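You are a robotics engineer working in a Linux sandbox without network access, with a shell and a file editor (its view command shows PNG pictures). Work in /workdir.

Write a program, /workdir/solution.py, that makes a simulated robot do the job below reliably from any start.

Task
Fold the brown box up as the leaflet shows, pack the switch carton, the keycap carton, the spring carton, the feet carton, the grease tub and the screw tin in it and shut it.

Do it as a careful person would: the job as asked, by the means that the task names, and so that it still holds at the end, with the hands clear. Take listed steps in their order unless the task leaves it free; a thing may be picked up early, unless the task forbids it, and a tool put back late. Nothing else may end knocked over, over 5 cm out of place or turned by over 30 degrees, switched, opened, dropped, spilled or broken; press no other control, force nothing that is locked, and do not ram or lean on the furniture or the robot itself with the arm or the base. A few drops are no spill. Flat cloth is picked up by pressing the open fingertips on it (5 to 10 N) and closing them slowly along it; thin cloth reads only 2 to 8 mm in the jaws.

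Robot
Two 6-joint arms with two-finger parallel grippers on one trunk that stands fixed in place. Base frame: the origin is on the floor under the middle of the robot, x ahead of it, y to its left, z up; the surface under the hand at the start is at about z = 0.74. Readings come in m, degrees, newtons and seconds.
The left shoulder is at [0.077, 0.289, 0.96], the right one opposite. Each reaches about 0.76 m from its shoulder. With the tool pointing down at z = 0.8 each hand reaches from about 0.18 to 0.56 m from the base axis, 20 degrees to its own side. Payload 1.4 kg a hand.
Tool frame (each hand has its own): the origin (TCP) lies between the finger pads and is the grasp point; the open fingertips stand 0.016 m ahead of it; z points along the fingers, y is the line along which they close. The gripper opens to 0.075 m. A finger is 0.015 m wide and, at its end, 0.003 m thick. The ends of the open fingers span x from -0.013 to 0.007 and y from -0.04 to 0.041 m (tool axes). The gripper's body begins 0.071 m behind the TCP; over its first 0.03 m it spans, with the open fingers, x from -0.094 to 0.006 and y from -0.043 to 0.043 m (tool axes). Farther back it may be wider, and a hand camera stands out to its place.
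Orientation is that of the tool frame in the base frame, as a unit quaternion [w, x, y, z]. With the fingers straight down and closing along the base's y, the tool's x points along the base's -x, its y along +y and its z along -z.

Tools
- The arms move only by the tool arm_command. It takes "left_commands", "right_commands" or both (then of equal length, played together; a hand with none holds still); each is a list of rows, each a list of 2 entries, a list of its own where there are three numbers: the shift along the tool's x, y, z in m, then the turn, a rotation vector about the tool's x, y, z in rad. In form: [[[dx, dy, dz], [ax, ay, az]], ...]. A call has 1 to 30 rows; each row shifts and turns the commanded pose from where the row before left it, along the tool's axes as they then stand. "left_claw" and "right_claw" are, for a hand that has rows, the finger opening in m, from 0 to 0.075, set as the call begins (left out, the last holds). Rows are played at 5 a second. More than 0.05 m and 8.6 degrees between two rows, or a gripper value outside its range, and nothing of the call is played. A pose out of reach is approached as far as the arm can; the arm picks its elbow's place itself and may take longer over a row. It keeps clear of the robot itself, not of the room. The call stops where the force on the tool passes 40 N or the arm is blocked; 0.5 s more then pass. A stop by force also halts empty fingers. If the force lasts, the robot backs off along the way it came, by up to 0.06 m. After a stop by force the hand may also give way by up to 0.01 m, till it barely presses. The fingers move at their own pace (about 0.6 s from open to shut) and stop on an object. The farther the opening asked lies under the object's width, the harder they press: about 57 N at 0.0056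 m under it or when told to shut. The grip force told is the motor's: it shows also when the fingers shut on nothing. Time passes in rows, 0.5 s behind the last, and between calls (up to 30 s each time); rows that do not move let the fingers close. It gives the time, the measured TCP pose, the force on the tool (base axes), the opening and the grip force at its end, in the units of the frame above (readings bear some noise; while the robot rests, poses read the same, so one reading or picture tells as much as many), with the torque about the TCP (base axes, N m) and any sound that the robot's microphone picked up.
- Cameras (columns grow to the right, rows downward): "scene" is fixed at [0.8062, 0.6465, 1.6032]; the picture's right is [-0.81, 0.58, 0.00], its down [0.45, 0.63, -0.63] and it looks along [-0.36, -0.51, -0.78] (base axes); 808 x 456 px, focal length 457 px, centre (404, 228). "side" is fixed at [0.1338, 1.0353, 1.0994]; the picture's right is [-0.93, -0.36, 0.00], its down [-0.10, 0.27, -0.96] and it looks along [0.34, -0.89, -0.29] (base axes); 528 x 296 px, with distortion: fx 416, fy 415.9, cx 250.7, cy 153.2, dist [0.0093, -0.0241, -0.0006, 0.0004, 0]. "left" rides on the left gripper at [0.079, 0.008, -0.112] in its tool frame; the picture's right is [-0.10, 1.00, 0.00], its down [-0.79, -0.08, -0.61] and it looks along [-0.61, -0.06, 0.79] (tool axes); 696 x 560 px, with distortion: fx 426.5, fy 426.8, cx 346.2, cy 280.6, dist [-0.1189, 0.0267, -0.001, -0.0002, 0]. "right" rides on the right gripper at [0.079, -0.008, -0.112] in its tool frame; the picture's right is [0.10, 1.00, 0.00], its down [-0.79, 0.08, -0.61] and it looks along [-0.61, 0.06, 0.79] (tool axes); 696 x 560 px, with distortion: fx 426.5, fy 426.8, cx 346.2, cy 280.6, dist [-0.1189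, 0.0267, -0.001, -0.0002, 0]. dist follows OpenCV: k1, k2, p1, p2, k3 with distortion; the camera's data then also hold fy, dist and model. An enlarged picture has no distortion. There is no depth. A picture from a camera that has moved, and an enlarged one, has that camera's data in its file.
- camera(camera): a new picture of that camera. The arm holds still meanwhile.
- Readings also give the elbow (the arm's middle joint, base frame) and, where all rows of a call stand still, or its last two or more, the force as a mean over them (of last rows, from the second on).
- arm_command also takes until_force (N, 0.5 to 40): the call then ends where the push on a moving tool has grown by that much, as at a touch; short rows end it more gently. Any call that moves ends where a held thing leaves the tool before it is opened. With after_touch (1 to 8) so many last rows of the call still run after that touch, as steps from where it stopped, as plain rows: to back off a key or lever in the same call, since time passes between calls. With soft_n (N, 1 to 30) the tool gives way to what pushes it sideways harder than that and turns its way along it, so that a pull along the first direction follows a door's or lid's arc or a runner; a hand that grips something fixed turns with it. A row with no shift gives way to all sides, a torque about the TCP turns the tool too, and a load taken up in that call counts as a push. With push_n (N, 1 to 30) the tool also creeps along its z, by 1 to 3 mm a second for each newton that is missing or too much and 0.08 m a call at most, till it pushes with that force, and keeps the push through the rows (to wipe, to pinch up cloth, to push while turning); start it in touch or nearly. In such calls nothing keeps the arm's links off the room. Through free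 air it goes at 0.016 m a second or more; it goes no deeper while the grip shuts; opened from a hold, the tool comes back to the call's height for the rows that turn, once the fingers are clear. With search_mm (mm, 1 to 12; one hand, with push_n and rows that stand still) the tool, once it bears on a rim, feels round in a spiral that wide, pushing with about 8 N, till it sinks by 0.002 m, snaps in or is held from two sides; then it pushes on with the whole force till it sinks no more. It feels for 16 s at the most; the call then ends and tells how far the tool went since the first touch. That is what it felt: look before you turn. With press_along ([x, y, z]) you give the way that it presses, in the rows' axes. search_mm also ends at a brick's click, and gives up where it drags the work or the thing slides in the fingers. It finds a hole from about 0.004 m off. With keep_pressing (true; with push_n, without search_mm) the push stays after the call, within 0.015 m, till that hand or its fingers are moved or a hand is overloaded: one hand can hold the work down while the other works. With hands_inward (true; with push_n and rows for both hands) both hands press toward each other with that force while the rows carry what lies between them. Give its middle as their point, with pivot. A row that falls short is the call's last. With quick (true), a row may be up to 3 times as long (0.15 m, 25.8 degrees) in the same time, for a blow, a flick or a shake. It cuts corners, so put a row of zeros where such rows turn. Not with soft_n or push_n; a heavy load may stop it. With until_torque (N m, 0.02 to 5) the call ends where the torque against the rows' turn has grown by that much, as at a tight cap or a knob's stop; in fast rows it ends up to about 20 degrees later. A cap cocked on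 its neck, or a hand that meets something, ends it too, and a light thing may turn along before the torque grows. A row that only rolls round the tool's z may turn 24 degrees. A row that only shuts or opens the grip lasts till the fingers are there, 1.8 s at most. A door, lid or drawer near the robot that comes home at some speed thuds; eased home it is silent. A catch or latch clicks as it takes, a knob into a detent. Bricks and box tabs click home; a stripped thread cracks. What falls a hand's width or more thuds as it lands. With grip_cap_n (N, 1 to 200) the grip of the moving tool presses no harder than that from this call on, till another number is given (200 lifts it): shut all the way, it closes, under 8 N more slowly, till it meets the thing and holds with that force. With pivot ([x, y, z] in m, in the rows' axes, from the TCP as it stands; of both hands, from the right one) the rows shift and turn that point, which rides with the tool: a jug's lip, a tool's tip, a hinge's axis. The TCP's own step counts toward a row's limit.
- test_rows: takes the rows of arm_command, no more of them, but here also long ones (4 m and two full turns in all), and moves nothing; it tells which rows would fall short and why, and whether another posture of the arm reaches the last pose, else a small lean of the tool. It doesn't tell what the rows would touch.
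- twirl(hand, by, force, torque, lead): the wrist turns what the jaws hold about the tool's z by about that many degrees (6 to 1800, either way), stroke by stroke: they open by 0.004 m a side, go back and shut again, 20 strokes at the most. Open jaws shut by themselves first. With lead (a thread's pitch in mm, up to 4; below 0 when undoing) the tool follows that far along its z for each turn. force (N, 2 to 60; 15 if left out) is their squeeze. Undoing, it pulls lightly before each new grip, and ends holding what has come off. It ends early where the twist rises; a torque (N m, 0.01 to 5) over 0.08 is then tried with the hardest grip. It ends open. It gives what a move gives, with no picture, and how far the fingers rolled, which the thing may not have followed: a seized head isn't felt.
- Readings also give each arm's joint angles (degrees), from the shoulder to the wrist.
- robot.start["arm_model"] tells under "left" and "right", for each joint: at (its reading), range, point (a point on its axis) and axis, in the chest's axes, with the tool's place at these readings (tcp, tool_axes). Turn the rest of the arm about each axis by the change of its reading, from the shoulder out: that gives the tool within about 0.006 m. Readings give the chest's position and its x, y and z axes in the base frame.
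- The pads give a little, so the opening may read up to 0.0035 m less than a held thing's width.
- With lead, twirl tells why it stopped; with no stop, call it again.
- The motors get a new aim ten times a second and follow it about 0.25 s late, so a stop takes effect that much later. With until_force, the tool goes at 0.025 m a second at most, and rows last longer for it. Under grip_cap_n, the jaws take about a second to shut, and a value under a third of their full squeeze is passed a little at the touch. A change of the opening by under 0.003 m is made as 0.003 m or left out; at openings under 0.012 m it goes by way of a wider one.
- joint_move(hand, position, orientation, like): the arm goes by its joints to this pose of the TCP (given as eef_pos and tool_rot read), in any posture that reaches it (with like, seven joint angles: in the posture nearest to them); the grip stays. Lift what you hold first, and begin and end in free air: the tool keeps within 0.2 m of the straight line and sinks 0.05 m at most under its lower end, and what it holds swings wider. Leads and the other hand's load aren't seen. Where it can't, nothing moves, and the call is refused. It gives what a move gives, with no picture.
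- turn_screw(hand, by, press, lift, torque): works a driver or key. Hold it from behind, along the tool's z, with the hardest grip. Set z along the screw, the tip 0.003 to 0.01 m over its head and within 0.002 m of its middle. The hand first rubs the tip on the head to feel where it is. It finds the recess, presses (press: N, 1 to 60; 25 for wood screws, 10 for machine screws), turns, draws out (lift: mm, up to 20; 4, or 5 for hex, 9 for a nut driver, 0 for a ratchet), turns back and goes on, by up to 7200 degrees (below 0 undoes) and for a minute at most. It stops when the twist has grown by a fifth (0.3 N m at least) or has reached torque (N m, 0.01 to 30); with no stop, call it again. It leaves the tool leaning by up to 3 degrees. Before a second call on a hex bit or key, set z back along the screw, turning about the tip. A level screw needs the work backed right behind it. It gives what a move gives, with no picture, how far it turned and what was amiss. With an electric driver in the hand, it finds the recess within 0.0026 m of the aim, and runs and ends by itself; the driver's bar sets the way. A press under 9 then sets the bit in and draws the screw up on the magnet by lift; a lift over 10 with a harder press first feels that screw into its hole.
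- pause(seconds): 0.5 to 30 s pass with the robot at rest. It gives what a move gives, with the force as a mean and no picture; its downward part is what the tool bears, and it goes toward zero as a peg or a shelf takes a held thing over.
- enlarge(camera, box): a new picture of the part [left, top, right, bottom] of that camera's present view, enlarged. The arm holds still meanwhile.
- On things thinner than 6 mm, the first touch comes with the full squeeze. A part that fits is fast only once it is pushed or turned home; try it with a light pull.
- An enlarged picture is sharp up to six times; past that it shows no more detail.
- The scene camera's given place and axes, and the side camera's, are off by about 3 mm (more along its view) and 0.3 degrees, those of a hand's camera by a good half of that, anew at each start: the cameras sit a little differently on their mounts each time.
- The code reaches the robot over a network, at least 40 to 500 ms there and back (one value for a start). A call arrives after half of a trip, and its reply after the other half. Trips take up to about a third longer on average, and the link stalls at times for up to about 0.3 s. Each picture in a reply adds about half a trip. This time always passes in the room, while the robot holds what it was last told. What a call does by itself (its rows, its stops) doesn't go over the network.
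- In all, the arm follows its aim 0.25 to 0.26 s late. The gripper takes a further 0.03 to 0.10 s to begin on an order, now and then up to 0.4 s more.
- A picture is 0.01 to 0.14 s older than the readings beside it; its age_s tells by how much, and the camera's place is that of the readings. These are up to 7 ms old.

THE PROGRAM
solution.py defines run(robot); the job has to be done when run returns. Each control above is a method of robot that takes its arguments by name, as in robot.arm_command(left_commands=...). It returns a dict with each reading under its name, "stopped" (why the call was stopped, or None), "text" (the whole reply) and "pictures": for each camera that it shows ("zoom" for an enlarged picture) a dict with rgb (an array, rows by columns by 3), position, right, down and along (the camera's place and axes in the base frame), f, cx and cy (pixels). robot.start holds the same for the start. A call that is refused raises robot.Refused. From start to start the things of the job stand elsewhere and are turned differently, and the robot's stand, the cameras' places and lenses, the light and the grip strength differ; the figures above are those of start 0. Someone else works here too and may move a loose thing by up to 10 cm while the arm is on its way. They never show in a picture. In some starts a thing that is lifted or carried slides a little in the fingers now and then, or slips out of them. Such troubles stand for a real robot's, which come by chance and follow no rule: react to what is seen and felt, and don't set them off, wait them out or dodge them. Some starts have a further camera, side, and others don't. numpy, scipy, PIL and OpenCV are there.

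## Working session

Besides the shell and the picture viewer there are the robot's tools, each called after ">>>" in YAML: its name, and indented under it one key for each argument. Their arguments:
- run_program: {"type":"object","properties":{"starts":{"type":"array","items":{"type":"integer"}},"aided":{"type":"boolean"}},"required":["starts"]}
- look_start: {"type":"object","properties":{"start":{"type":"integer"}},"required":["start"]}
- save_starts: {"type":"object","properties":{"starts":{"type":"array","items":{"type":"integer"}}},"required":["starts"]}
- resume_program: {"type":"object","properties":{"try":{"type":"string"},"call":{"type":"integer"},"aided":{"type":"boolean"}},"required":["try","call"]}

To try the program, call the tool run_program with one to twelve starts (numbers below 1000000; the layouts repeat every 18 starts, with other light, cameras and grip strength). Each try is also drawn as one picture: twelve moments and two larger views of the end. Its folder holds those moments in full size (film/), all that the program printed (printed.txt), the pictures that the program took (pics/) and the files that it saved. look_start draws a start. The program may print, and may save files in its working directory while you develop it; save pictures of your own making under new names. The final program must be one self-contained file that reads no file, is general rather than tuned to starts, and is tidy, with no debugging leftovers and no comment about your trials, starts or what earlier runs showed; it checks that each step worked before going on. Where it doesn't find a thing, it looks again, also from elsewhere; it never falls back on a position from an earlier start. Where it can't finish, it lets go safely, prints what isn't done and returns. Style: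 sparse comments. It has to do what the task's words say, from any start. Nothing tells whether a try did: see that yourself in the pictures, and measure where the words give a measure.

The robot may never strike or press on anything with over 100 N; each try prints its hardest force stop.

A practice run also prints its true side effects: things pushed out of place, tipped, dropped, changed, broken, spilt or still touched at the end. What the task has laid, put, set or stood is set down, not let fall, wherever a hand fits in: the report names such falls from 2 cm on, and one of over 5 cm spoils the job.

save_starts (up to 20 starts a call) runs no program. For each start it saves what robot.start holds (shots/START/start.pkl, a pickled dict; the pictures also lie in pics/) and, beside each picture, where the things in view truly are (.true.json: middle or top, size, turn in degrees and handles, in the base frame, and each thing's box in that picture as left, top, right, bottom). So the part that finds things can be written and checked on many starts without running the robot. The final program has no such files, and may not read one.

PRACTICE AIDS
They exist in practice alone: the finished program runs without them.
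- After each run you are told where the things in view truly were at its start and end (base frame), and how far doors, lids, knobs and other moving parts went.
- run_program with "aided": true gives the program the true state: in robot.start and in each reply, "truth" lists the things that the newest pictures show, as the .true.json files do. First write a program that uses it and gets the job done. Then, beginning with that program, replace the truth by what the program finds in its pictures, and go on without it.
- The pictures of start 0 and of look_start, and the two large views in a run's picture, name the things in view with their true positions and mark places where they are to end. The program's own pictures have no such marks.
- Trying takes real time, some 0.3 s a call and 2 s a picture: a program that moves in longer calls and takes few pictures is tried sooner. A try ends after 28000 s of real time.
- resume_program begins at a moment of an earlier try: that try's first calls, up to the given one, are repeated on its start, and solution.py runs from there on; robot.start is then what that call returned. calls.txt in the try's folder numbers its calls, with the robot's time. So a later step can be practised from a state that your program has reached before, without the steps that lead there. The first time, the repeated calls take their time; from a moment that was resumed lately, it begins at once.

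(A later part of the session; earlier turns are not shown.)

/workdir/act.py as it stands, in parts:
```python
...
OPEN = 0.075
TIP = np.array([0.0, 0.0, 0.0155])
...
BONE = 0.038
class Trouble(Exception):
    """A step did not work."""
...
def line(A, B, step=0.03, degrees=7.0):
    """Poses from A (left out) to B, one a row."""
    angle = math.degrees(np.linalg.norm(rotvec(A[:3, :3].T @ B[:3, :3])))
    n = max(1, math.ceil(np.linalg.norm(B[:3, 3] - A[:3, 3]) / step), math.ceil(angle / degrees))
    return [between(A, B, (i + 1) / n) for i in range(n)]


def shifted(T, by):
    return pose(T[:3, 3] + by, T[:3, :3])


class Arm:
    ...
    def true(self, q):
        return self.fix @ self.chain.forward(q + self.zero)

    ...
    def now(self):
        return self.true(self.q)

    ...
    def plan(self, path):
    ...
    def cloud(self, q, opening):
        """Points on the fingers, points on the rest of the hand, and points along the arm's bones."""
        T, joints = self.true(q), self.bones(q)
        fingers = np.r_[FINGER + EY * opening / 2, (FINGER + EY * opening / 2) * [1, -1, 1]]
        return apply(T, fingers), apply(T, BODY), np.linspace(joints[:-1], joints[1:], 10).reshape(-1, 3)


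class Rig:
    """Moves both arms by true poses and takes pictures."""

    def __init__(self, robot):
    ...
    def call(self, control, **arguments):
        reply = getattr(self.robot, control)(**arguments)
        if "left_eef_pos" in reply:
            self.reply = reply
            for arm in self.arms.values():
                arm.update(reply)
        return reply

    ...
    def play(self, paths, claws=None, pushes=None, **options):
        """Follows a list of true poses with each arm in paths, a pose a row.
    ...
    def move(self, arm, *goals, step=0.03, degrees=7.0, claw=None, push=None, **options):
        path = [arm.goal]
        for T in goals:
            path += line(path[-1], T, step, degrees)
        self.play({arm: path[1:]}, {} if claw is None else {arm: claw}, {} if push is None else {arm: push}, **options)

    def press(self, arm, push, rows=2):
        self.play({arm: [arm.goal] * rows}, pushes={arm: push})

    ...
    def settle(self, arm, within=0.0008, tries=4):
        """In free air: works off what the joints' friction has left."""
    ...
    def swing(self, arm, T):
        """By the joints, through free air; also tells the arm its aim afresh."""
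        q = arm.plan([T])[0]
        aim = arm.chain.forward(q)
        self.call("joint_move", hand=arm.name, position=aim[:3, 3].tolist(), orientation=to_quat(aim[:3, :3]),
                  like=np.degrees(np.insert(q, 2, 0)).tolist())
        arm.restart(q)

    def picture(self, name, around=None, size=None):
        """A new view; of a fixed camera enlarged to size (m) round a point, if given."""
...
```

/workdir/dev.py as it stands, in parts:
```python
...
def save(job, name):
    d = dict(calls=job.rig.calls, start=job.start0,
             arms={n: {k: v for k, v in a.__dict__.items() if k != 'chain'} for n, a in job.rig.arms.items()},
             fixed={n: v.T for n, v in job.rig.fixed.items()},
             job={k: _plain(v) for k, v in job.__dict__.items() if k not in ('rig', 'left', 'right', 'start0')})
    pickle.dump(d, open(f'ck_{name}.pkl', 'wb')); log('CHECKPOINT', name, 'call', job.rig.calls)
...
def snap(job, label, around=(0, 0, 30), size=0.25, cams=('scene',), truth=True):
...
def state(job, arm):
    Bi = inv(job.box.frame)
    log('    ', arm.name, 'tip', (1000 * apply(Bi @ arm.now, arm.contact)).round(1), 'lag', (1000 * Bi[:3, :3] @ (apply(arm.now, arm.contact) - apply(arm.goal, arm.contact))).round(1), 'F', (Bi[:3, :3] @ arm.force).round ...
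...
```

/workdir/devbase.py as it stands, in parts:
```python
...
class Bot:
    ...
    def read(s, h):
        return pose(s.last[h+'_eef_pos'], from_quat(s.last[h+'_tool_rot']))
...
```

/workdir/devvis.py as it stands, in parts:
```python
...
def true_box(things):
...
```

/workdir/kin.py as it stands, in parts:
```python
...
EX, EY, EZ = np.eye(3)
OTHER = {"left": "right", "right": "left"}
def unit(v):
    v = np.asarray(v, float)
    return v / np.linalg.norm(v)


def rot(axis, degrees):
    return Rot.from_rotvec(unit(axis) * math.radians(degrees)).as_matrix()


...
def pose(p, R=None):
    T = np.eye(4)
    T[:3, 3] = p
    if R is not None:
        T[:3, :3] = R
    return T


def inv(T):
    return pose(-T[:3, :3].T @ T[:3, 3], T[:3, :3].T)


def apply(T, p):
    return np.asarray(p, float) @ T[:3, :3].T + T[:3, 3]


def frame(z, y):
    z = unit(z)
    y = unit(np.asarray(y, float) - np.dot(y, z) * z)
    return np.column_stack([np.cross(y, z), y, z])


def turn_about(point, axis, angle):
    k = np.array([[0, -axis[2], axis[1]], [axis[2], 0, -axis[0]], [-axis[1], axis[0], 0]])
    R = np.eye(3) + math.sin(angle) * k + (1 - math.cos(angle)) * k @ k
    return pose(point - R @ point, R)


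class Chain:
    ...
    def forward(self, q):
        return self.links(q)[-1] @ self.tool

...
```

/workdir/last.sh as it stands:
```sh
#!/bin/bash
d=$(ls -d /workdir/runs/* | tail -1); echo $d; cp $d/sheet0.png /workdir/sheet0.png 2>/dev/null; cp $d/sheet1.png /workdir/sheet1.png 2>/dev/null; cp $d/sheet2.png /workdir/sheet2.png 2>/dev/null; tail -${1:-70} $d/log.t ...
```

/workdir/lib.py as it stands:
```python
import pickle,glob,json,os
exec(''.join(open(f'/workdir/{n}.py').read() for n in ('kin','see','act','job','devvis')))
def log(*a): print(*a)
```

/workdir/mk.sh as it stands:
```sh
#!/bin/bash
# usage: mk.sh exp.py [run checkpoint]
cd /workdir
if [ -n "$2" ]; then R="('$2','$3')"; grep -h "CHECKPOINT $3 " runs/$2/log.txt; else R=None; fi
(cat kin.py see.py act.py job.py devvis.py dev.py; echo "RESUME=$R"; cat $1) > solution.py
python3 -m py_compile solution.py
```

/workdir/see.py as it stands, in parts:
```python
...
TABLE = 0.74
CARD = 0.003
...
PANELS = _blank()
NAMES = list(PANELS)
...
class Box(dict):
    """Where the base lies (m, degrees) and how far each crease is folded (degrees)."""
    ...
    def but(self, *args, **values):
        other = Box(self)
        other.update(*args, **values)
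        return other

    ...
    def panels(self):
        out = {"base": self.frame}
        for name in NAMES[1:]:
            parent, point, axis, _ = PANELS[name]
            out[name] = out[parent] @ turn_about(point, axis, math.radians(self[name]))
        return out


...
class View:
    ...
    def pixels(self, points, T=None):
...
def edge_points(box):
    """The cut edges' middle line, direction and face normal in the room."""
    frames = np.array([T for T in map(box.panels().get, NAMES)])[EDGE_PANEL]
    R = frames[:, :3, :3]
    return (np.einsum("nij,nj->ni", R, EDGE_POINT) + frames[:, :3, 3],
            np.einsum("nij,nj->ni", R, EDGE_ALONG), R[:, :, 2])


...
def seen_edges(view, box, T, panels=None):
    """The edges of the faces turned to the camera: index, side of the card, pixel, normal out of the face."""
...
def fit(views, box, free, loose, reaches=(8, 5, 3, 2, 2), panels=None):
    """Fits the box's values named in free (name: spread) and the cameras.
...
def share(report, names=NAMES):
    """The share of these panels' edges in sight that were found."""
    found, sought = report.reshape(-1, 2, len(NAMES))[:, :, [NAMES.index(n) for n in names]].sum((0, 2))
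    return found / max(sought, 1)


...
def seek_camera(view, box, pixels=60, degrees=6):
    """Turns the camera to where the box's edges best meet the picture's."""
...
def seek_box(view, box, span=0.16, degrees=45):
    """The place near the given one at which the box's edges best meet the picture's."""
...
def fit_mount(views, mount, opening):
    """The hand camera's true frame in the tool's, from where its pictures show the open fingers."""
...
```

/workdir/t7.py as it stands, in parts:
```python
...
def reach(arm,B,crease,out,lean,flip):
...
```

```bash
cd /workdir && cat > job.py <<'EOF'


# ---------------------------------------------------------------- moving about

FAR = 0.64
KEEP, SAG, CREEP = 0.6, 2.0, 5.5


def leaning(degrees, toward, y):
    """Tool axes: fingers down but leaning so that they point toward a compass angle; y is the closing line's angle."""
    heading = rot(EZ, toward) @ EX
    return rot(np.cross(heading, EZ), degrees) @ frame(-EZ, rot(EZ, y) @ EX)


def at(point, R, tip=TIP):
    """The tool pose that puts its point tip at a point given in mm."""
    return pose(np.asarray(point, float) / 1000 - R @ tip, R)


def crease(box, name):
    """A crease's frame: x across the flat panel, y along the crease from its middle, z out of the parent's inner face."""
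    parent, point, axis, outline = PANELS[name]
    middle = point + axis * ((outline - point) @ axis).mean()
    return box.panels()[parent] @ pose(middle, np.column_stack([np.cross(EZ, axis), -axis, EZ]))


def width(name):
    _, point, axis, outline = PANELS[name]
    return 1000 * ((outline - point) @ np.cross(EZ, axis)).max()


def polar(r, degrees, along=0.0):
    return np.array([r * math.cos(math.radians(degrees)), along, r * math.sin(math.radians(degrees))])


def astride(degrees, lean, flip):
    """Tool axes in a crease's frame, with the fingers flat along a panel folded that far."""
    z, x = -polar(1, degrees), flip * EY
    return np.column_stack([x, np.cross(z, x), z]) @ turn_about(0 * EY, EY, math.radians(lean))[:3, :3]


def corner(lean, y=0.0):
    """The point of the fingertip that leads when the hand leans."""
    return TIP + [-0.005 * np.clip(lean / 10, -1, 1), y / 1000, 0]


def settled(rest, held, seconds):
    """Where a crease springs back to after being held folded."""
    return max(rest, rest + (KEEP * held - SAG - rest) * (1 - math.exp(-seconds / CREEP)))


def card_gap(box, points, names):
    least, frames = 1.0, box.panels()
    for name in names:
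        outline = PANELS[name][3]
        p = apply(inv(frames[name]), points)
        edge = np.roll(outline, -1, 0) - outline
        normal = np.c_[edge[:, 1], -edge[:, 0]] / np.linalg.norm(edge, axis=1)[:, None]
        beside = (p[:, :2] @ normal.T - (outline[:, :2] * normal).sum(1)).max(1)
        least = min(least, np.hypot(np.maximum(beside, 0), p[:, 2]).min() - CARD / 2)
    return least


class Worker:
    """Knows where the box is and keeps the arms clear of it, of the room and of each other."""

    def __init__(self, robot):
        self.rig = Rig(robot)
        self.left, self.right = self.rig.left, self.rig.right
        self.box = None
        self.stock = 0.04

    def gap(self, arm, q, opening, box=None, touched=(), other=None):
        """The least room round an arm, in m; the fingers may meet the touched panels and the table."""
        box = box or self.box
        fingers, body, bones = arm.cloud(q, opening)
        hand = np.r_[fingers, body]
        other = other or self.rig.arms[OTHER[arm.name]].hull()
        gaps = [body[:, 2].min() - TABLE, fingers[:, 2].min() - TABLE + (0.014 if touched else 0),
                bones[:, 2].min() - BONE - TABLE, FAR - hand[:, 0].max(),
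                np.maximum(hand[:, 1] + 0.02, hand[:, 2] - TABLE - self.stock).min() if self.stock else 1.0,
                card_gap(box, body, NAMES), card_gap(box, bones, NAMES) - BONE,
                card_gap(box, fingers, [name for name in NAMES if name not in touched])]
        for tree, radius in other:
            gaps += [tree.query(hand[::4])[0].min() - radius - 0.025, tree.query(bones)[0].min() - radius - BONE - 0.025]
        self.why = int(np.argmin(gaps))
        return min(gaps)

    def choose(self, options, touched, what):
        """The best of options (cost, arm, way, [(pose, opening, box), ...]) that is within reach and clear."""
        ranked = []
        for cost, arm, way, keys in options:
            room = 15.0
            for T, _, _ in keys:
                room = min(room, arm.room(arm.joints(T)))
                if room < 3:
                    break
            else:
                ranked.append((cost - 0.5 * room, len(ranked), arm, way, keys))
        best, hulls = (np.inf, None, None), {arm: self.rig.arms[OTHER[arm.name]].hull() for arm in (self.left, self.right)}
        for cost, _, arm, way, keys in sorted(ranked):
            if cost >= best[0]:
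                break
            gap = 0.012
            for T, opening, box in keys:
                gap = min(gap, self.gap(arm, arm.joints(T), opening, box, touched, hulls[arm]))
                if gap < 0.003:
                    break
            else:
                best = min(best, (cost + 1500 * (0.012 - gap), arm, way), key=lambda b: b[0])
        if best[1] is None:
            raise Trouble(f"no hand gets at {what}")
        log('choose', what, best[1].name, best[2], round(best[0], 1), 'of', len(ranked))
        return best[1:]

    def travel(self, arm, T, claw=None):
        """Through free air to a pose, over whatever is in the way."""
        opening = max(arm.claw, claw or 0)
        ends = [arm.want, arm.plan([T])[0]]
        other = self.rig.arms[OTHER[arm.name]].hull()
        needed = min([0.025] + [self.gap(arm, q, opening, other=other) - 0.003 for q in ends])

        def raised(T, height):
            inward = (arm.chain.points[0] - T[:3, 3]) * [1, 1, 0]
            lift = max(0.0, height - T[2, 3])
            return shifted(T, lift * EZ + unit(inward) * lift * np.interp(np.linalg.norm(inward), [0.42, 0.55], [0, 0.6]))

        def joined(A, B):
            a, b = arm.joints(A), arm.joints(B)
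            n = max(1, math.ceil(np.abs((b - a) * [0.5, 0.5, 0.4, 0.25, 0.25, 0.22]).max() / 0.028))
            return [arm.true(a + (b - a) * (i + 1) / n) for i in range(n - 1)] + [B]

        best = (-1.0, None)
        for height, by_home in itertools.product((0.0, 0.86, 0.9, 0.95, 1.0, 1.05), (False, True)):
            A, B = raised(arm.goal, height), raised(T, height)
            middle = joined(A, self.home(arm)) + joined(self.home(arm), B) if by_home else joined(A, B)
            path = line(arm.goal, A, 0.025) + middle + (line(B, T, 0.025) if height > T[2, 3] else [])
            joints = [arm.joints(P) for P in path]
            if min(map(arm.room, joints)) > 1 and np.abs(np.diff([arm.want] + joints, axis=0)).max() < 1:
                gap = min(self.gap(arm, q, opening, other=other) for q in joints)
                best = max(best, (gap - 0.002 * by_home, path), key=lambda b: b[0])
                if best[0] >= needed:
                    break
        if best[0] < min(needed, 0.005):
            raise Trouble(f"the {arm.name} hand has no free way to {np.round(T[:3, 3], 3)}")
        self.rig.play({arm: best[1]}, {} if claw is None else {arm: claw})

    def home(self, arm):
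        return pose([0.27, 0.42, 0.96] if arm is self.left else [0.30, -0.22, 0.95], leaning(0, 0, 90))

    def pause(self, seconds):
        self.rig.call("pause", seconds=seconds)

    # ------------------------------------------------------------ looking

    def survey(self):
        """Finds the blank, and by it how far the arms and cameras truly are from where they read."""
        rig = self.rig
        for arm in (self.right, self.left):
            rig.swing(arm, self.home(arm))
        scene = rig.picture("scene")
        self.box = seek_box(scene, Box(x=0.45, y=0.2))
        self.box = fit([scene], self.box, dict(x=0.01, y=0.01, yaw=2), [None], (4, 3, 2, 2))[0]
        centre = pose([self.box["x"], self.box["y"], TABLE])
        stations = {
            self.left: [((-30, 130, 130), 0, 0, 0), ((-60, -10, 70), 0, 0, 10), ((-90, -20, 70), 35, 200, 20),
                        ((-50, -60, 130), 10, 0, 90), ((-20, 30, 90), 35, -80, 45), ((-30, 30, 80), 45, 0, 90),
                        ((-40, 40, 110), 10, 0, 160), ((-30, 90, 90), 0, 0, 90)],
            self.right: [((-80, -200, 130), 0, 0, 140), ((-50, -150, 120), 10, 60, 130), ((-30, -90, 80), 20, 60, 180),
                         ((-20, -30, 100), 40, 60, 150), ((-40, -60, 80), 35, 60, 70), ((-60, -120, 110), 30, 60, 220)]}
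        views = {}
        for arm, places in stations.items():
            views[arm] = []
            for point, *angles in places:
                T = centre @ at(point, leaning(*angles))
                if arm.room(arm.joints(T)) > 3 and self.gap(arm, arm.joints(T), OPEN) > 0.035:
                    self.travel(arm, T, OPEN)
                    views[arm].append(rig.picture(arm.name))
            self.travel(arm, self.home(arm))
            arm.mount = fit_mount(views[arm], arm.mount, arm.opening)
            for view in list(views[arm]):
                view.T = arm.true(view.q) @ arm.mount
                seek_camera(view, self.box)
                report = fit([view], self.box, {}, [(0.015, 3, view.T[:3, 3] + 0.15 * view.T[:3, 2])], (12, 8, 5, 3, 2, 2))[1]
                log(arm.name, 'view', round(share(report), 2), report[0, 1].sum())
                if share(report) < 0.6 or report[0, 1].sum() < 40:
                    views[arm].remove(view)
        self.calibrate(views)

    def calibrate(self, views):
        """Finds the joints' zero errors and the blank's place that together explain the hand cameras' views."""
        box, B = self.box, self.box.frame
        spread = np.radians([1, 1.5, 2, 3, 2, 3])
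        points = apply(inv(B), edge_points(box)[0] + EZ * CARD / 2)
        seen = {view: seen_edges(view, box, view.T) for arm in views for view in views[arm]}

        def placed(x):
            return box.but(x=box["x"] + 0.005 * x[0], y=box["y"] + 0.005 * x[1], yaw=box["yaw"] + 0.4 * x[2])

        def misses(x):
            out, moved = [x], apply(placed(x).frame, points)
            for arm, zero in zip(views, x[3:].reshape(2, 6) * spread):
                for view in views[arm]:
                    index, _, uv, normal = seen[view]
                    miss = ((view.pixels(moved[index], arm.chain.forward(view.q + zero) @ arm.mount) - uv) * normal).sum(1)
                    out.append(miss * 1.5 / math.sqrt(len(miss)) * (1 + np.mean(miss ** 2) / 16) ** -0.3)
            return np.concatenate(out)

        result = least_squares(misses, np.zeros(15))
        log('calibration', result.x, 'px', np.array([np.linalg.norm(m) / 1.5 for m in np.split(result.fun[15:], np.cumsum([len(s[0]) for s in seen.values()])[:-1])]))
        self.box = placed(result.x)
        for arm, zero in zip(views, result.x[3:].reshape(2, 6) * spread):
            arm.zero = zero
        view = self.overview()
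        view.T = self.box.frame @ inv(B) @ view.T
        report = fit([view], self.box, {}, [(0.004, 0.3, self.box.frame[:3, 3])])[1]
        self.rig.fixed["scene"].T = view.T @ inv(view.told) @ self.rig.fixed["scene"].told
        log('scene', share(report))

    def overview(self):
        return self.rig.picture("scene", apply(self.box.frame, [0, 0.06, 0.02]), 0.48)

    def look(self, arm=None, **free):
        """Finds the box and the creases named in free anew; corrects the arm's idea of its pose, too."""
        views, loose = [self.overview()], [None]
        free = dict(x=0.006, y=0.006, yaw=2.0, **free)
        self.box, report = fit(views, self.box, free, loose, (20, 12, 8, 5, 3, 2))
        if arm:
            arm.fix = np.eye(4)
            views.append(self.rig.picture(arm.name))
            loose.append((0.002, 0.5, arm.now[:3, 3]))
            before = views[1].T
            self.box, report = fit(views, self.box, free, loose, (12, 8, 5, 3, 2, 2))
            arm.fix = views[1].T @ inv(before)
        check(self, views, report, free, arm)
        return report
EOF
python3 - <<'EOF'
a=open('/workdir/act.py').read()
a=a.replace('''np.linspace(joints[:-1], joints[1:], 10).reshape(-1, 3)
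''','''np.linspace(joints[:-1], joints[1:], 10).reshape(-1, 3)

    def hull(self, q=None):
        fingers, body, bones = self.cloud(self.q if q is None else q, self.claw)
        return [(cKDTree(np.r_[fingers[::4], body]), 0.0), (cKDTree(bones), BONE)]
''')
open('/workdir/act.py','w').write(a)
EOF
cat > fold.py <<'EOF'


# ---------------------------------------------------------------- folding

class Job(Worker):
    def hook(self, name):
        """One fingertip holds the card down by the crease while the other lifts the panel by its edge."""
        rig, rest = self.rig, self.box[name]
        inside = 8.0
        span = polar(width(name), rest)[0] + inside
        wide = min(span + 8, 1000 * OPEN)
        level = 90 - math.degrees(3.9 / wide)

        def tool(way, opening, degrees, lift=0.0):
            along, lean, flip = way[:3]
            return crease(self.box, name) @ at((-inside, along, 1.5 + lift), astride(degrees, lean, flip), corner(lean, -flip * opening / 2))

        clear = polar(width(name), rest)[2] + 25
        turns = (28,) if rest < 9 else (50, 42, 35, 28)
        options = [(0.2 * abs(way[1]) + 0.02 * abs(way[0]) - 0.3 * way[3], arm, way,
                    [(tool(way, wide, level, clear), wide / 1000, self.box), (tool(way, wide, level), wide / 1000, self.box),
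                     (tool(way, OPEN * 1000, 90 + way[3]), OPEN, self.box.but({name: rest + way[3]}))])
                   for arm in (self.left, self.right)
                   for way in itertools.product((0, -25, 25, -50, 50), (0, 10, -10, 20, -20, 30), (1, -1), turns)]
        arm, way = self.choose(options, (name, PANELS[name][0]), f"the {name} panel's edge")
        turn = way[3]
        arm.contact = corner(way[1], -way[2] * wide / 2)
        self.travel(arm, tool(way, wide, level, clear), wide / 1000)
        self.look(arm, **{name: 3})
        rig.move(arm, tool(way, wide, level, 7), step=0.015)
        rig.settle(arm)
        rig.move(arm, tool(way, wide, level), step=0.003)
        rig.press(arm, -10 * EZ, 3)
        rig.play({arm: [tool(way, span, level)] * 6}, {arm: (span - 9) / 1000}, grip_cap_n=7)
        shut = 1000 * arm.opening
        arm.contact = corner(way[1], -way[2] * shut / 2)
        state(self, arm)
        rig.move(arm, tool(way, shut, 90 + turn), degrees=3)
        state(self, arm)
        self.pause(6)
        state(self, arm); snap(self, 'hooked')
        loose = min(shut + 16, 1000 * OPEN)
        rig.play({arm: [tool(way, loose, 90 + turn)] * 3}, {arm: loose / 1000}, grip_cap_n=200)
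        rig.press(arm, 0 * EZ, 3)
        self.box[name] = settled(rest, rest + turn, 7)
        rig.move(arm, tool(way, loose, 90 + turn, 10), tool(way, loose, 90 + turn / 3, polar(width(name), self.box[name])[2] + 25), step=0.015)
        self.look(arm, **{name: 8})

    def pinch(self, name, to, places=(), reach=33):
        """Takes a raised panel by its faces. Returns the hand, its pose for any fold, and the fold that it can reach."""
        rig, rest = self.rig, self.box[name]

        def tool(way, degrees, box=None, back=0.0, aside=0.0):
            along, lean, flip = way[:3]
            return crease(box or self.box, name) @ at(polar(reach + back, degrees, along) + polar(aside, degrees - 90), astride(degrees, lean, flip), corner(lean))

        def aside(way):
            return 0.5 * (reach + width(name)) * math.sin(math.radians(way[3] - rest))

        def opening(way):
            return 0.022 + 0.0004 * (way[3] - rest)

        last = places[-1] if places else self.box
        options = [(0.2 * abs(way[1]) + 0.02 * abs(way[0]) + 0.25 * (way[3] - rest) + 0.3 * (to - way[4]), arm, way,
                    [(tool(way, way[3], None, 45, aside(way)), opening(way), self.box), (tool(way, way[3], None, 0, aside(way)), opening(way), self.box)]
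                    + [(tool(way, 90, box), 0.003, box.but({name: 90})) for box in places]
                    + [(tool(way, way[4], last), 0.003, last.but({name: way[4]}))])
                   for arm in (self.left, self.right)
                   for way in itertools.product((0, -40, 40), (0, 10, -10, 20, -20, 30), (1, -1), rest + np.array([5, 15, 25, 32]),
                                                [min(to, end) for end in ((150, 142, 134, 126) if to > 126 else (to,))])]
        arm, way = self.choose(options, (name,), f"the {name} panel")
        arm.contact = corner(way[1])
        self.travel(arm, tool(way, way[3], None, 45, aside(way)), opening(way))
        self.look(arm, **{name: 3})
        rig.move(arm, tool(way, way[3], None, 0, aside(way)), step=0.012)
        snap(self, 'astride')
        rig.play({arm: line(arm.goal, tool(way, way[3]), aside(way) / 2000) + [tool(way, way[3])] * 3}, {arm: 0.0}, grip_cap_n=200)
        state(self, arm); snap(self, 'pinched')
        self.box[name] = way[3]
        return arm, way, tool
EOF
cat >> dev.py <<'EOF'
def check(job, views, report, free, arm):
    msg = ''
    if getattr(job.rig, 'truth', None):
        try:
            tb = true_box(job.rig.truth); b = job.box
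            msg = f"err {1000*(b['x']-tb['x']):.1f} {1000*(b['y']-tb['y']):.1f} {b['yaw']-tb['yaw']:.1f} " + ' '.join(f"{k}={b[k]:.0f}/{tb[k]:.0f}" if k in tb.known else f"{k}={b[k]:.0f}/?" for k in NAMES[1:] if k in free or (k in tb.known and abs(b[k] - tb[k]) > 4))
        except Exception as e: msg = repr(e)
    else: msg = ' '.join(f"{k}={job.box[k]:.3g}" for k in free)
    fx = (1000 * (apply(arm.fix, arm.now[:3, 3]) - arm.now[:3, 3])).round(1) if arm else ''
    log('look', job.rig.calls, ' '.join(f'{share(r):.2f}/{int(r[1].sum())}' for r in report), fx, msg)
    if KEEPVIEWS:
        pickle.dump(dict(views=[dict(rgb=cv2.imencode('.jpg', v.rgb, [1, 95])[1], T=v.T, f=v.f, centre=v.centre, dist=v.dist, hidden=cv2.imencode('.png', v.hidden)[1]) for v in views], box=dict(job.box), free=free, truth=getattr(job.rig, 'truth', None)), open(f'look{job.rig.calls}.pkl', 'wb'))
KEEPVIEWS = True
EOF
sed -i 's/job.py devvis.py/job.py fold.py devvis.py/' mk.sh; sed -i "s/'job','devvis'/'job','fold','devvis'/" lib.py
cat > e9.py <<'EOF'
def experiment(job):
    rig=job.rig
    job.survey(); job.look(); save(job,'surveyed')
    for i in range(5):
        if job.box['near']>=36: break
        job.hook('near')
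    save(job,'hooked')
EOF
./mk.sh e9.py
```

```text
(no output)
```

>>> run_program:
  starts: [4]
  aided: true

```text
start 4: the program ran to its end; ended at 198 s after 124 calls; force stops 0; side effects: none; picture: runs/015_start4/film.png
truly, at the start (base frame, m): brown box middle [0.457, 0.197, 0.741], turned -11.0 degrees; switch carton middle [0.389, -0.084, 0.762], turned -93.0 degrees; brown box inside top [0.457, 0.199, 0.743], turned -11.0 degrees; keycap carton middle [0.479, -0.169, 0.763], turned -93.0 degrees; spring carton middle [0.579, -0.095, 0.761], turned -93.0 degrees; feet carton middle [0.384, -0.164, 0.761], turned -93.0 degrees; grease tub middle [0.484, -0.089, 0.762], turned -93.0 degrees; screw tin middle [0.574, -0.175, 0.761], turned -93.0 degrees; brown box left front ear middle [0.311, 0.115, 0.741], turned to -0.0 degrees (shut 90.0, open 0.0); brown box left side middle [0.331, 0.221, 0.741], turned to 0.0 degrees (shut 90.0, open 0.0); brown box front wall middle [0.437, 0.091, 0.741], turned to -0.0 degrees (shut 90.0, open 0.0); brown box wall top middle [0.431, 0.061, 0.741], turned to -0.0 degrees (shut 90.0, open 0.0); brown box inner wall middle [0.426, 0.032, 0.741], turned to -0.0 degrees (shut 90.0, open 0.0); brown box left back ear middle [0.351, 0.326, 0.741], turned to 0.0 degrees (shut 90.0, open 0.0); brown box back wall middle [0.477, 0.303, 0.741], turned to -0.0 degrees (shut 90.0, open 0.0); brown box right front ear middle [0.563, 0.068, 0.741], turned to -0.0 degrees (shut 90.0, open 0.0)
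truly, at the end (base frame, m): brown box middle [0.46, 0.198, 0.741], turned -10.0 degrees; switch carton middle [0.389, -0.084, 0.762], turned -93.0 degrees; brown box inside top [0.46, 0.199, 0.743], turned -10.0 degrees; keycap carton middle [0.479, -0.169, 0.763], turned -93.0 degrees; spring carton middle [0.579, -0.095, 0.761], turned -93.0 degrees; feet carton middle [0.384, -0.164, 0.761], turned -93.0 degrees; grease tub middle [0.484, -0.089, 0.762], turned -93.0 degrees; screw tin middle [0.574, -0.175, 0.761], turned -93.0 degrees; brown box left side middle [0.335, 0.221, 0.749], turned to 16.7 degrees (shut 90.0, open 0.0); brown box left front ear middle [0.316, 0.115, 0.749], turned to -0.0 degrees (shut 90.0, open 0.0); brown box left back ear middle [0.355, 0.326, 0.749], turned to 0.0 degrees (shut 90.0, open 0.0); brown box front wall middle [0.441, 0.091, 0.742], turned to 0.1 degrees (shut 90.0, open 0.0); brown box back wall middle [0.48, 0.304, 0.742], turned to 0.1 degrees (shut 90.0, open 0.0); brown box wall top middle [0.435, 0.062, 0.742], turned to -0.0 degrees (shut 90.0, open 0.0); brown box inner wall middle [0.43, 0.033, 0.742], turned to -0.0 degrees (shut 90.0, open 0.0); brown box left lid wing middle [0.383, 0.43, 0.742], turned to 0.0 degrees (shut 90.0, open 0.0)
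truly, parts that move: brown box left front ear turns from 90 (shut) to 0 (open) degrees: -0 at the start, -0 to -0 on the way, -0 at the end; brown box left side turns from 90 (shut) to 0 (open) degrees: 0 at the start, 0 to 37.2 on the way, 16.7 at the end; brown box front wall turns from 90 (shut) to 0 (open) degrees: -0 at the start, -0 to 0.1 on the way, 0.1 at the end; brown box wall top turns from 90 (shut) to 0 (open) degrees: -0 at the start, -0 to -0 on the way, -0 at the end; brown box inner wall turns from 90 (shut) to 0 (open) degrees: -0 at the start, -0 to -0 on the way, -0 at the end; brown box left back ear turns from 90 (shut) to 0 (open) degrees: 0 at the start, 0 to 0.1 on the way, 0 at the end; brown box back wall turns from 90 (shut) to 0 (open) degrees: -0 at the start, -0 to 0.1 on the way, 0.1 at the end; brown box right front ear turns from 90 (shut) to 0 (open) degrees: -0 at the start, -0 to -0 on the way, -0 at the end
```

```bash
cd /workdir && ./last.sh
```

```text
/workdir/runs/015_start4
left view 0.76 155.0
left view 0.68 56.0
left view 0.79 81.0
left view 0.88 134.0
left view 0.82 174.0
left view 0.91 158.0
left view 0.93 95.0
left view 0.84 148.0
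right view 0.79 117.0
right view 0.81 241.0
right view 0.84 159.0
right view 0.94 205.0
right view 0.68 154.0
right view 0.8 215.0
calibration [ 1.95 -3.62 -1.9   1.47 -0.8   0.88 -1.2   0.02  0.89 -1.54 -0.22  0.78  0.29  0.42  0.81] px [1.35 4.35 2.89 0.71 0.54 1.37 1.73 1.15 3.07 1.9  1.24 1.78 3.4  1.11]
scene 0.8235
look 35 0.83/162  err 4.7 -10.6 -1.1 
CHECKPOINT surveyed call 35
choose the near panel's edge left (0, 0, 1, 28) -15.9 of 60
look 38 0.74/254 0.79/85 [2.  0.6 1.1] err 4.5 -10.8 -1.1 near=1/0
     left tip [-101.5    0.1    0.8] lag [-5.1  0.1 -0.5] F [-1.1  0.9 13.3] open 55.3 grip 6.3 q [  8.  26. 131.  24.  90.  85.]
     left tip [-96.9   0.5   2.4] lag [-3.4  0.5  0.9] F [-2.6 -0.3 11.9] open 50.5 grip 0.0 q [ 8. 50. 91. 71. 91. 85.]
     left tip [-96.8   0.5   2.4] lag [-3.3  0.5  0.9] F [-1.4  1.4 10.4] open 50.5 grip 0.0 q [ 8. 50. 91. 71. 91. 85.]
[0] hooked | x 0.4569 y 0.1971 yaw -10.6 z 0.741 tilt 0 
look 51 0.82/264 0.86/90 [ 2.1 -0.6  1. ] err 4.8 -10.5 -1.1 near=0/0
choose the near panel's edge left (0, 0, 1, 28) -15.9 of 60
look 54 0.79/255 0.74/83 [ 1.  -0.4  0.5] err 4.8 -10.5 -1.2 near=1/0
     left tip [-100.7    0.9    0.2] lag [-5.4  0.9 -1.2] F [-2.  -0.5 11.7] open 57.5 grip 7.2 q [  7.  26. 131.  24.  90.  84.]
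     left tip [-94.3   0.8   1.7] lag [-0.8  0.8  0.2] F [-1.4  0.7 10.4] open 51.8 grip 0.1 q [ 8. 49. 91. 70. 91. 86.]
     left tip [-94.1   0.6   1.7] lag [-0.6  0.6  0.2] F [-0.2  0.6 10.6] open 51.7 grip 0.1 q [ 8. 50. 91. 70. 91. 85.]
[1] hooked | x 0.4559 y 0.1973 yaw -10.5 z 0.741 tilt 0 near=3
look 70 0.79/259 0.73/86 [1.2 0.1 0.8] err 4.7 -10.4 -1.2 near=3/3
choose the near panel's edge left (0, 0, 1, 28) -15.9 of 60
look 73 0.75/255 0.74/86 [ 1.6 -0.3  0.9] err 4.7 -10.5 -1.2 near=3/3
     left tip [-101.6    0.1    0.7] lag [-5.5  0.1 -0.6] F [-1.5  0.4 11.5] open 55.7 grip 9.9 q [  7.  26. 132.  24.  90.  85.]
     left tip [-97.7   0.2   2.4] lag [-4.2  0.2  0.9] F [-2.3  0.2 11.7] open 52.0 grip 0.0 q [ 8. 50. 91. 71. 91. 85.]
     left tip [-97.6   0.4   2.4] lag [-4.1  0.4  0.9] F [-1.1 -0.  11.4] open 51.9 grip 0.1 q [ 8. 50. 91. 72. 91. 86.]
[2] hooked | x 0.4580 y 0.1973 yaw -10.4 z 0.741 tilt 0 near=8
look 88 0.78/258 0.83/88 [ 2.2 -0.7  0.8] err 4.7 -10.6 -1.1 near=7/8
choose the near panel's edge left (0, 0, 1, 28) -15.9 of 60
look 91 0.76/252 0.82/91 [ 1.4 -0.5  1.1] err 4.6 -10.5 -1.1 near=8/8
     left tip [-101.8    0.1    0.9] lag [-5.6  0.1 -0.5] F [-1.6  0.9 11.1] open 55.1 grip 6.3 q [  7.  26. 131.  25.  90.  85.]
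     left tip [-97.8   1.2   2.1] lag [-4.3  1.2  0.6] F [-1.8  1.2 12.5] open 50.0 grip 0.0 q [ 8. 50. 91. 71. 91. 86.]
     left tip [-97.5   1.2   2.2] lag [-4.   1.2  0.7] F [-1.2  1.  11.4] open 50.0 grip 0.1 q [ 8. 50. 91. 71. 91. 86.]
[3] hooked | x 0.4598 y 0.1976 yaw -10.3 z 0.741 tilt 0 near=9
look 107 0.78/258 0.76/95 [ 1.5 -0.4  0.9] err 4.5 -10.4 -1.1 near=9/9
choose the near panel's edge left (0, 0, 1, 28) -15.9 of 60
look 110 0.74/251 0.80/96 [ 1.4 -0.3  1.4] err 4.5 -10.5 -1.1 near=9/9
     left tip [-100.6    0.1    1.3] lag [-5.1  0.1 -0.1] F [-1.8  0.7 12.5] open 56.4 grip 6.2 q [  7.  26. 131.  24.  90.  85.]
     left tip [-97.1   0.    2.7] lag [-3.6  0.   1.2] F [-2.6  0.5 10.5] open 52.1 grip 1.0 q [ 8. 50. 91. 71. 91. 85.]
     left tip [-97.    0.    2.7] lag [-3.5  0.   1.2] F [-1.4  0.5 11.3] open 52.0 grip 0.2 q [ 8. 50. 91. 71. 91. 85.]
[4] hooked | x 0.4601 y 0.1979 yaw -10.3 z 0.741 tilt 0 near=37
look 124 0.79/256 0.85/95 [1.9 0.  0.8] err 4.7 -10.7 -1.2 near=16/17
CHECKPOINT hooked call 124
```

```bash
cd /workdir && ls && wc -l kin.py see.py act.py job.py fold.py devvis.py dev.py && cat mk.sh last.sh && cat kin.py
```

```text
__pycache__
act.py
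cal.pkl
dev.py
devbase.py
devvis.py
e1.py
e2.py
e3.py
e4.py
e5.py
e6.py
e7.py
e8.py
e9.py
exp1.py
exp2.py
fold.py
job.py
kin.py
last.sh
lib.py
log.txt
mk.sh
pics
runs
see.py
sheet0.png
sheet1.png
shots
solution.py
start0
t1.py
t10.py
t2.py
t3.py
t4.py
t5.py
t6.py
t7.py
t8.py
t9.py
tmp.png
vis.py
  128 kin.py
  405 see.py
  249 act.py
  236 job.py
   80 fold.py
   36 devvis.py
   82 dev.py
 1216 total
#!/bin/bash
# usage: mk.sh exp.py [run checkpoint]
cd /workdir
if [ -n "$2" ]; then R="('$2','$3')"; grep -h "CHECKPOINT $3 " runs/$2/log.txt; else R=None; fi
(cat kin.py see.py act.py job.py fold.py devvis.py dev.py; echo "RESUME=$R"; cat $1) > solution.py
python3 -m py_compile solution.py
#!/bin/bash
d=$(ls -d /workdir/runs/* | tail -1); echo $d; cp $d/sheet0.png /workdir/sheet0.png 2>/dev/null; cp $d/sheet1.png /workdir/sheet1.png 2>/dev/null; cp $d/sheet2.png /workdir/sheet2.png 2>/dev/null; tail -${1:-70} $d/log.txt | cut -c1-${2:-220}
import itertools
import math

import cv2
import numpy as np
from scipy.optimize import least_squares
from scipy.spatial import ConvexHull, cKDTree
from scipy.spatial.transform import Rotation as Rot

np.set_printoptions(precision=4, suppress=True, linewidth=160)
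EX, EY, EZ = np.eye(3)
OTHER = {"left": "right", "right": "left"}


def unit(v):
    v = np.asarray(v, float)
    return v / np.linalg.norm(v)


def rot(axis, degrees):
    return Rot.from_rotvec(unit(axis) * math.radians(degrees)).as_matrix()


def rotvec(R):
    return Rot.from_matrix(R).as_rotvec()


def from_quat(q):
    return Rot.from_quat([q[1], q[2], q[3], q[0]]).as_matrix()


def to_quat(R):
    x, y, z, w = Rot.from_matrix(R).as_quat()
    return [float(w), float(x), float(y), float(z)]


def pose(p, R=None):
    T = np.eye(4)
    T[:3, 3] = p
    if R is not None:
        T[:3, :3] = R
    return T


def inv(T):
    return pose(-T[:3, :3].T @ T[:3, 3], T[:3, :3].T)


def apply(T, p):
    return np.asarray(p, float) @ T[:3, :3].T + T[:3, 3]


def frame(z, y):
    z = unit(z)
    y = unit(np.asarray(y, float) - np.dot(y, z) * z)
    return np.column_stack([np.cross(y, z), y, z])


def turn_about(point, axis, angle):
    k = np.array([[0, -axis[2], axis[1]], [axis[2], 0, -axis[0]], [-axis[1], axis[0], 0]])
    R = np.eye(3) + math.sin(angle) * k + (1 - math.cos(angle)) * k @ k
    return pose(point - R @ point, R)


class Chain:
    """One arm's kinematics, in the base frame."""

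    def __init__(self, model, chest):
        use = [0, 1, 3, 4, 5, 6]
        self.at = np.radians(model["at"])[use]
        self.limits = np.radians(model["range"])[use]
        self.points = apply(chest, np.array(model["point"])[use])
        self.axes = np.array([unit(chest[:3, :3] @ model["axis"][j]) for j in use])
        self.tool = chest @ pose(model["tcp"], Rot.from_matrix(np.array(model["tool_axes"]).T).as_matrix())
        square = np.radians([0, 0, 90, 0, 90, 0])
        links = self.links(square)
        p = [apply(T, point) for T, point in zip(links, self.points)]
        self.signs = np.sign([links[j][:3, :3] @ self.axes[j] @ e for j, e in ((0, EZ), (4, EZ), (5, EX))])
        self.square = self.forward(square)
        self.wrist = apply(inv(self.square), [p[4][0], p[5][1], p[5][2]])
        self.bones = [complex(*d[[2, 0]]) for d in (p[1] - p[0], p[2] - p[1], p[3] - p[2], (p[4] - p[3]) * EX)]

    def links(self, q):
        T, out = np.eye(4), []
        for point, axis, angle in zip(self.points, self.axes, q - self.at):
            T = T @ turn_about(point, axis, angle)
            out.append(T)
        return out

    def forward(self, q):
        return self.links(q)[-1] @ self.tool

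    def jacobian(self, q):
        links = self.links(q)
        T = links[-1] @ self.tool
        J = np.zeros((6, 6))
        for j, L in enumerate(links):
            axis = L[:3, :3] @ self.axes[j]
            J[:3, j] = np.cross(axis, T[:3, 3] - apply(L, self.points[j]))
            J[3:, j] = axis
        return T, J

    def guess(self, goal):
        """The joints for a tool pose, their ranges aside; out of reach, the elbow comes out straight."""
        d = apply(goal, self.wrist) - self.points[0]
        heading = math.atan2(d[1], d[0])
        R = turn_about(0 * EZ, EZ, -heading)[:3, :3] @ goal[:3, :3]
        aside, pitch = math.asin(np.clip(R[1, 2], -1, 1)), math.atan2(-R[2, 2], R[0, 2])
        pitch += 2 * math.pi * (pitch < -math.pi / 2)
        roll = (turn_about(0 * EZ, EY, pitch) @ turn_about(0 * EZ, EZ, aside))[:3, :3].T @ R @ self.square[:3, :3].T
        neck, upper, fore, hand = self.bones
        span = complex(d[2], math.hypot(d[0], d[1])) - neck - hand * np.exp(1j * pitch)
        cosine = (abs(span) ** 2 - abs(upper) ** 2 - abs(fore) ** 2) / (2 * abs(upper * fore))
        elbow = math.acos(np.clip(cosine, -1, 1)) - np.angle(fore / upper)
        shoulder = np.angle(span / (upper + fore * np.exp(1j * elbow)))
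        first, fifth, sixth = self.signs * [heading, aside, math.atan2(roll[2, 1], roll[1, 1])]
        return np.array([first, shoulder, elbow + math.pi / 2, pitch - shoulder - elbow, fifth + math.pi / 2, sixth])

    def solve(self, goal, q):
        w = np.array([1, 1, 1, 0.2, 0.2, 0.2])
        for _ in range(8):
            T, J = self.jacobian(q)
            e = w * np.r_[goal[:3, 3] - T[:3, 3], rotvec(goal[:3, :3] @ T[:3, :3].T)]
            if np.linalg.norm(e) < 2e-5:
                break
            J = w[:, None] * J
            q = q + np.clip(np.linalg.solve(J.T @ J + 1e-5 * np.eye(6), J.T @ e), -0.1, 0.1)
        return q
```

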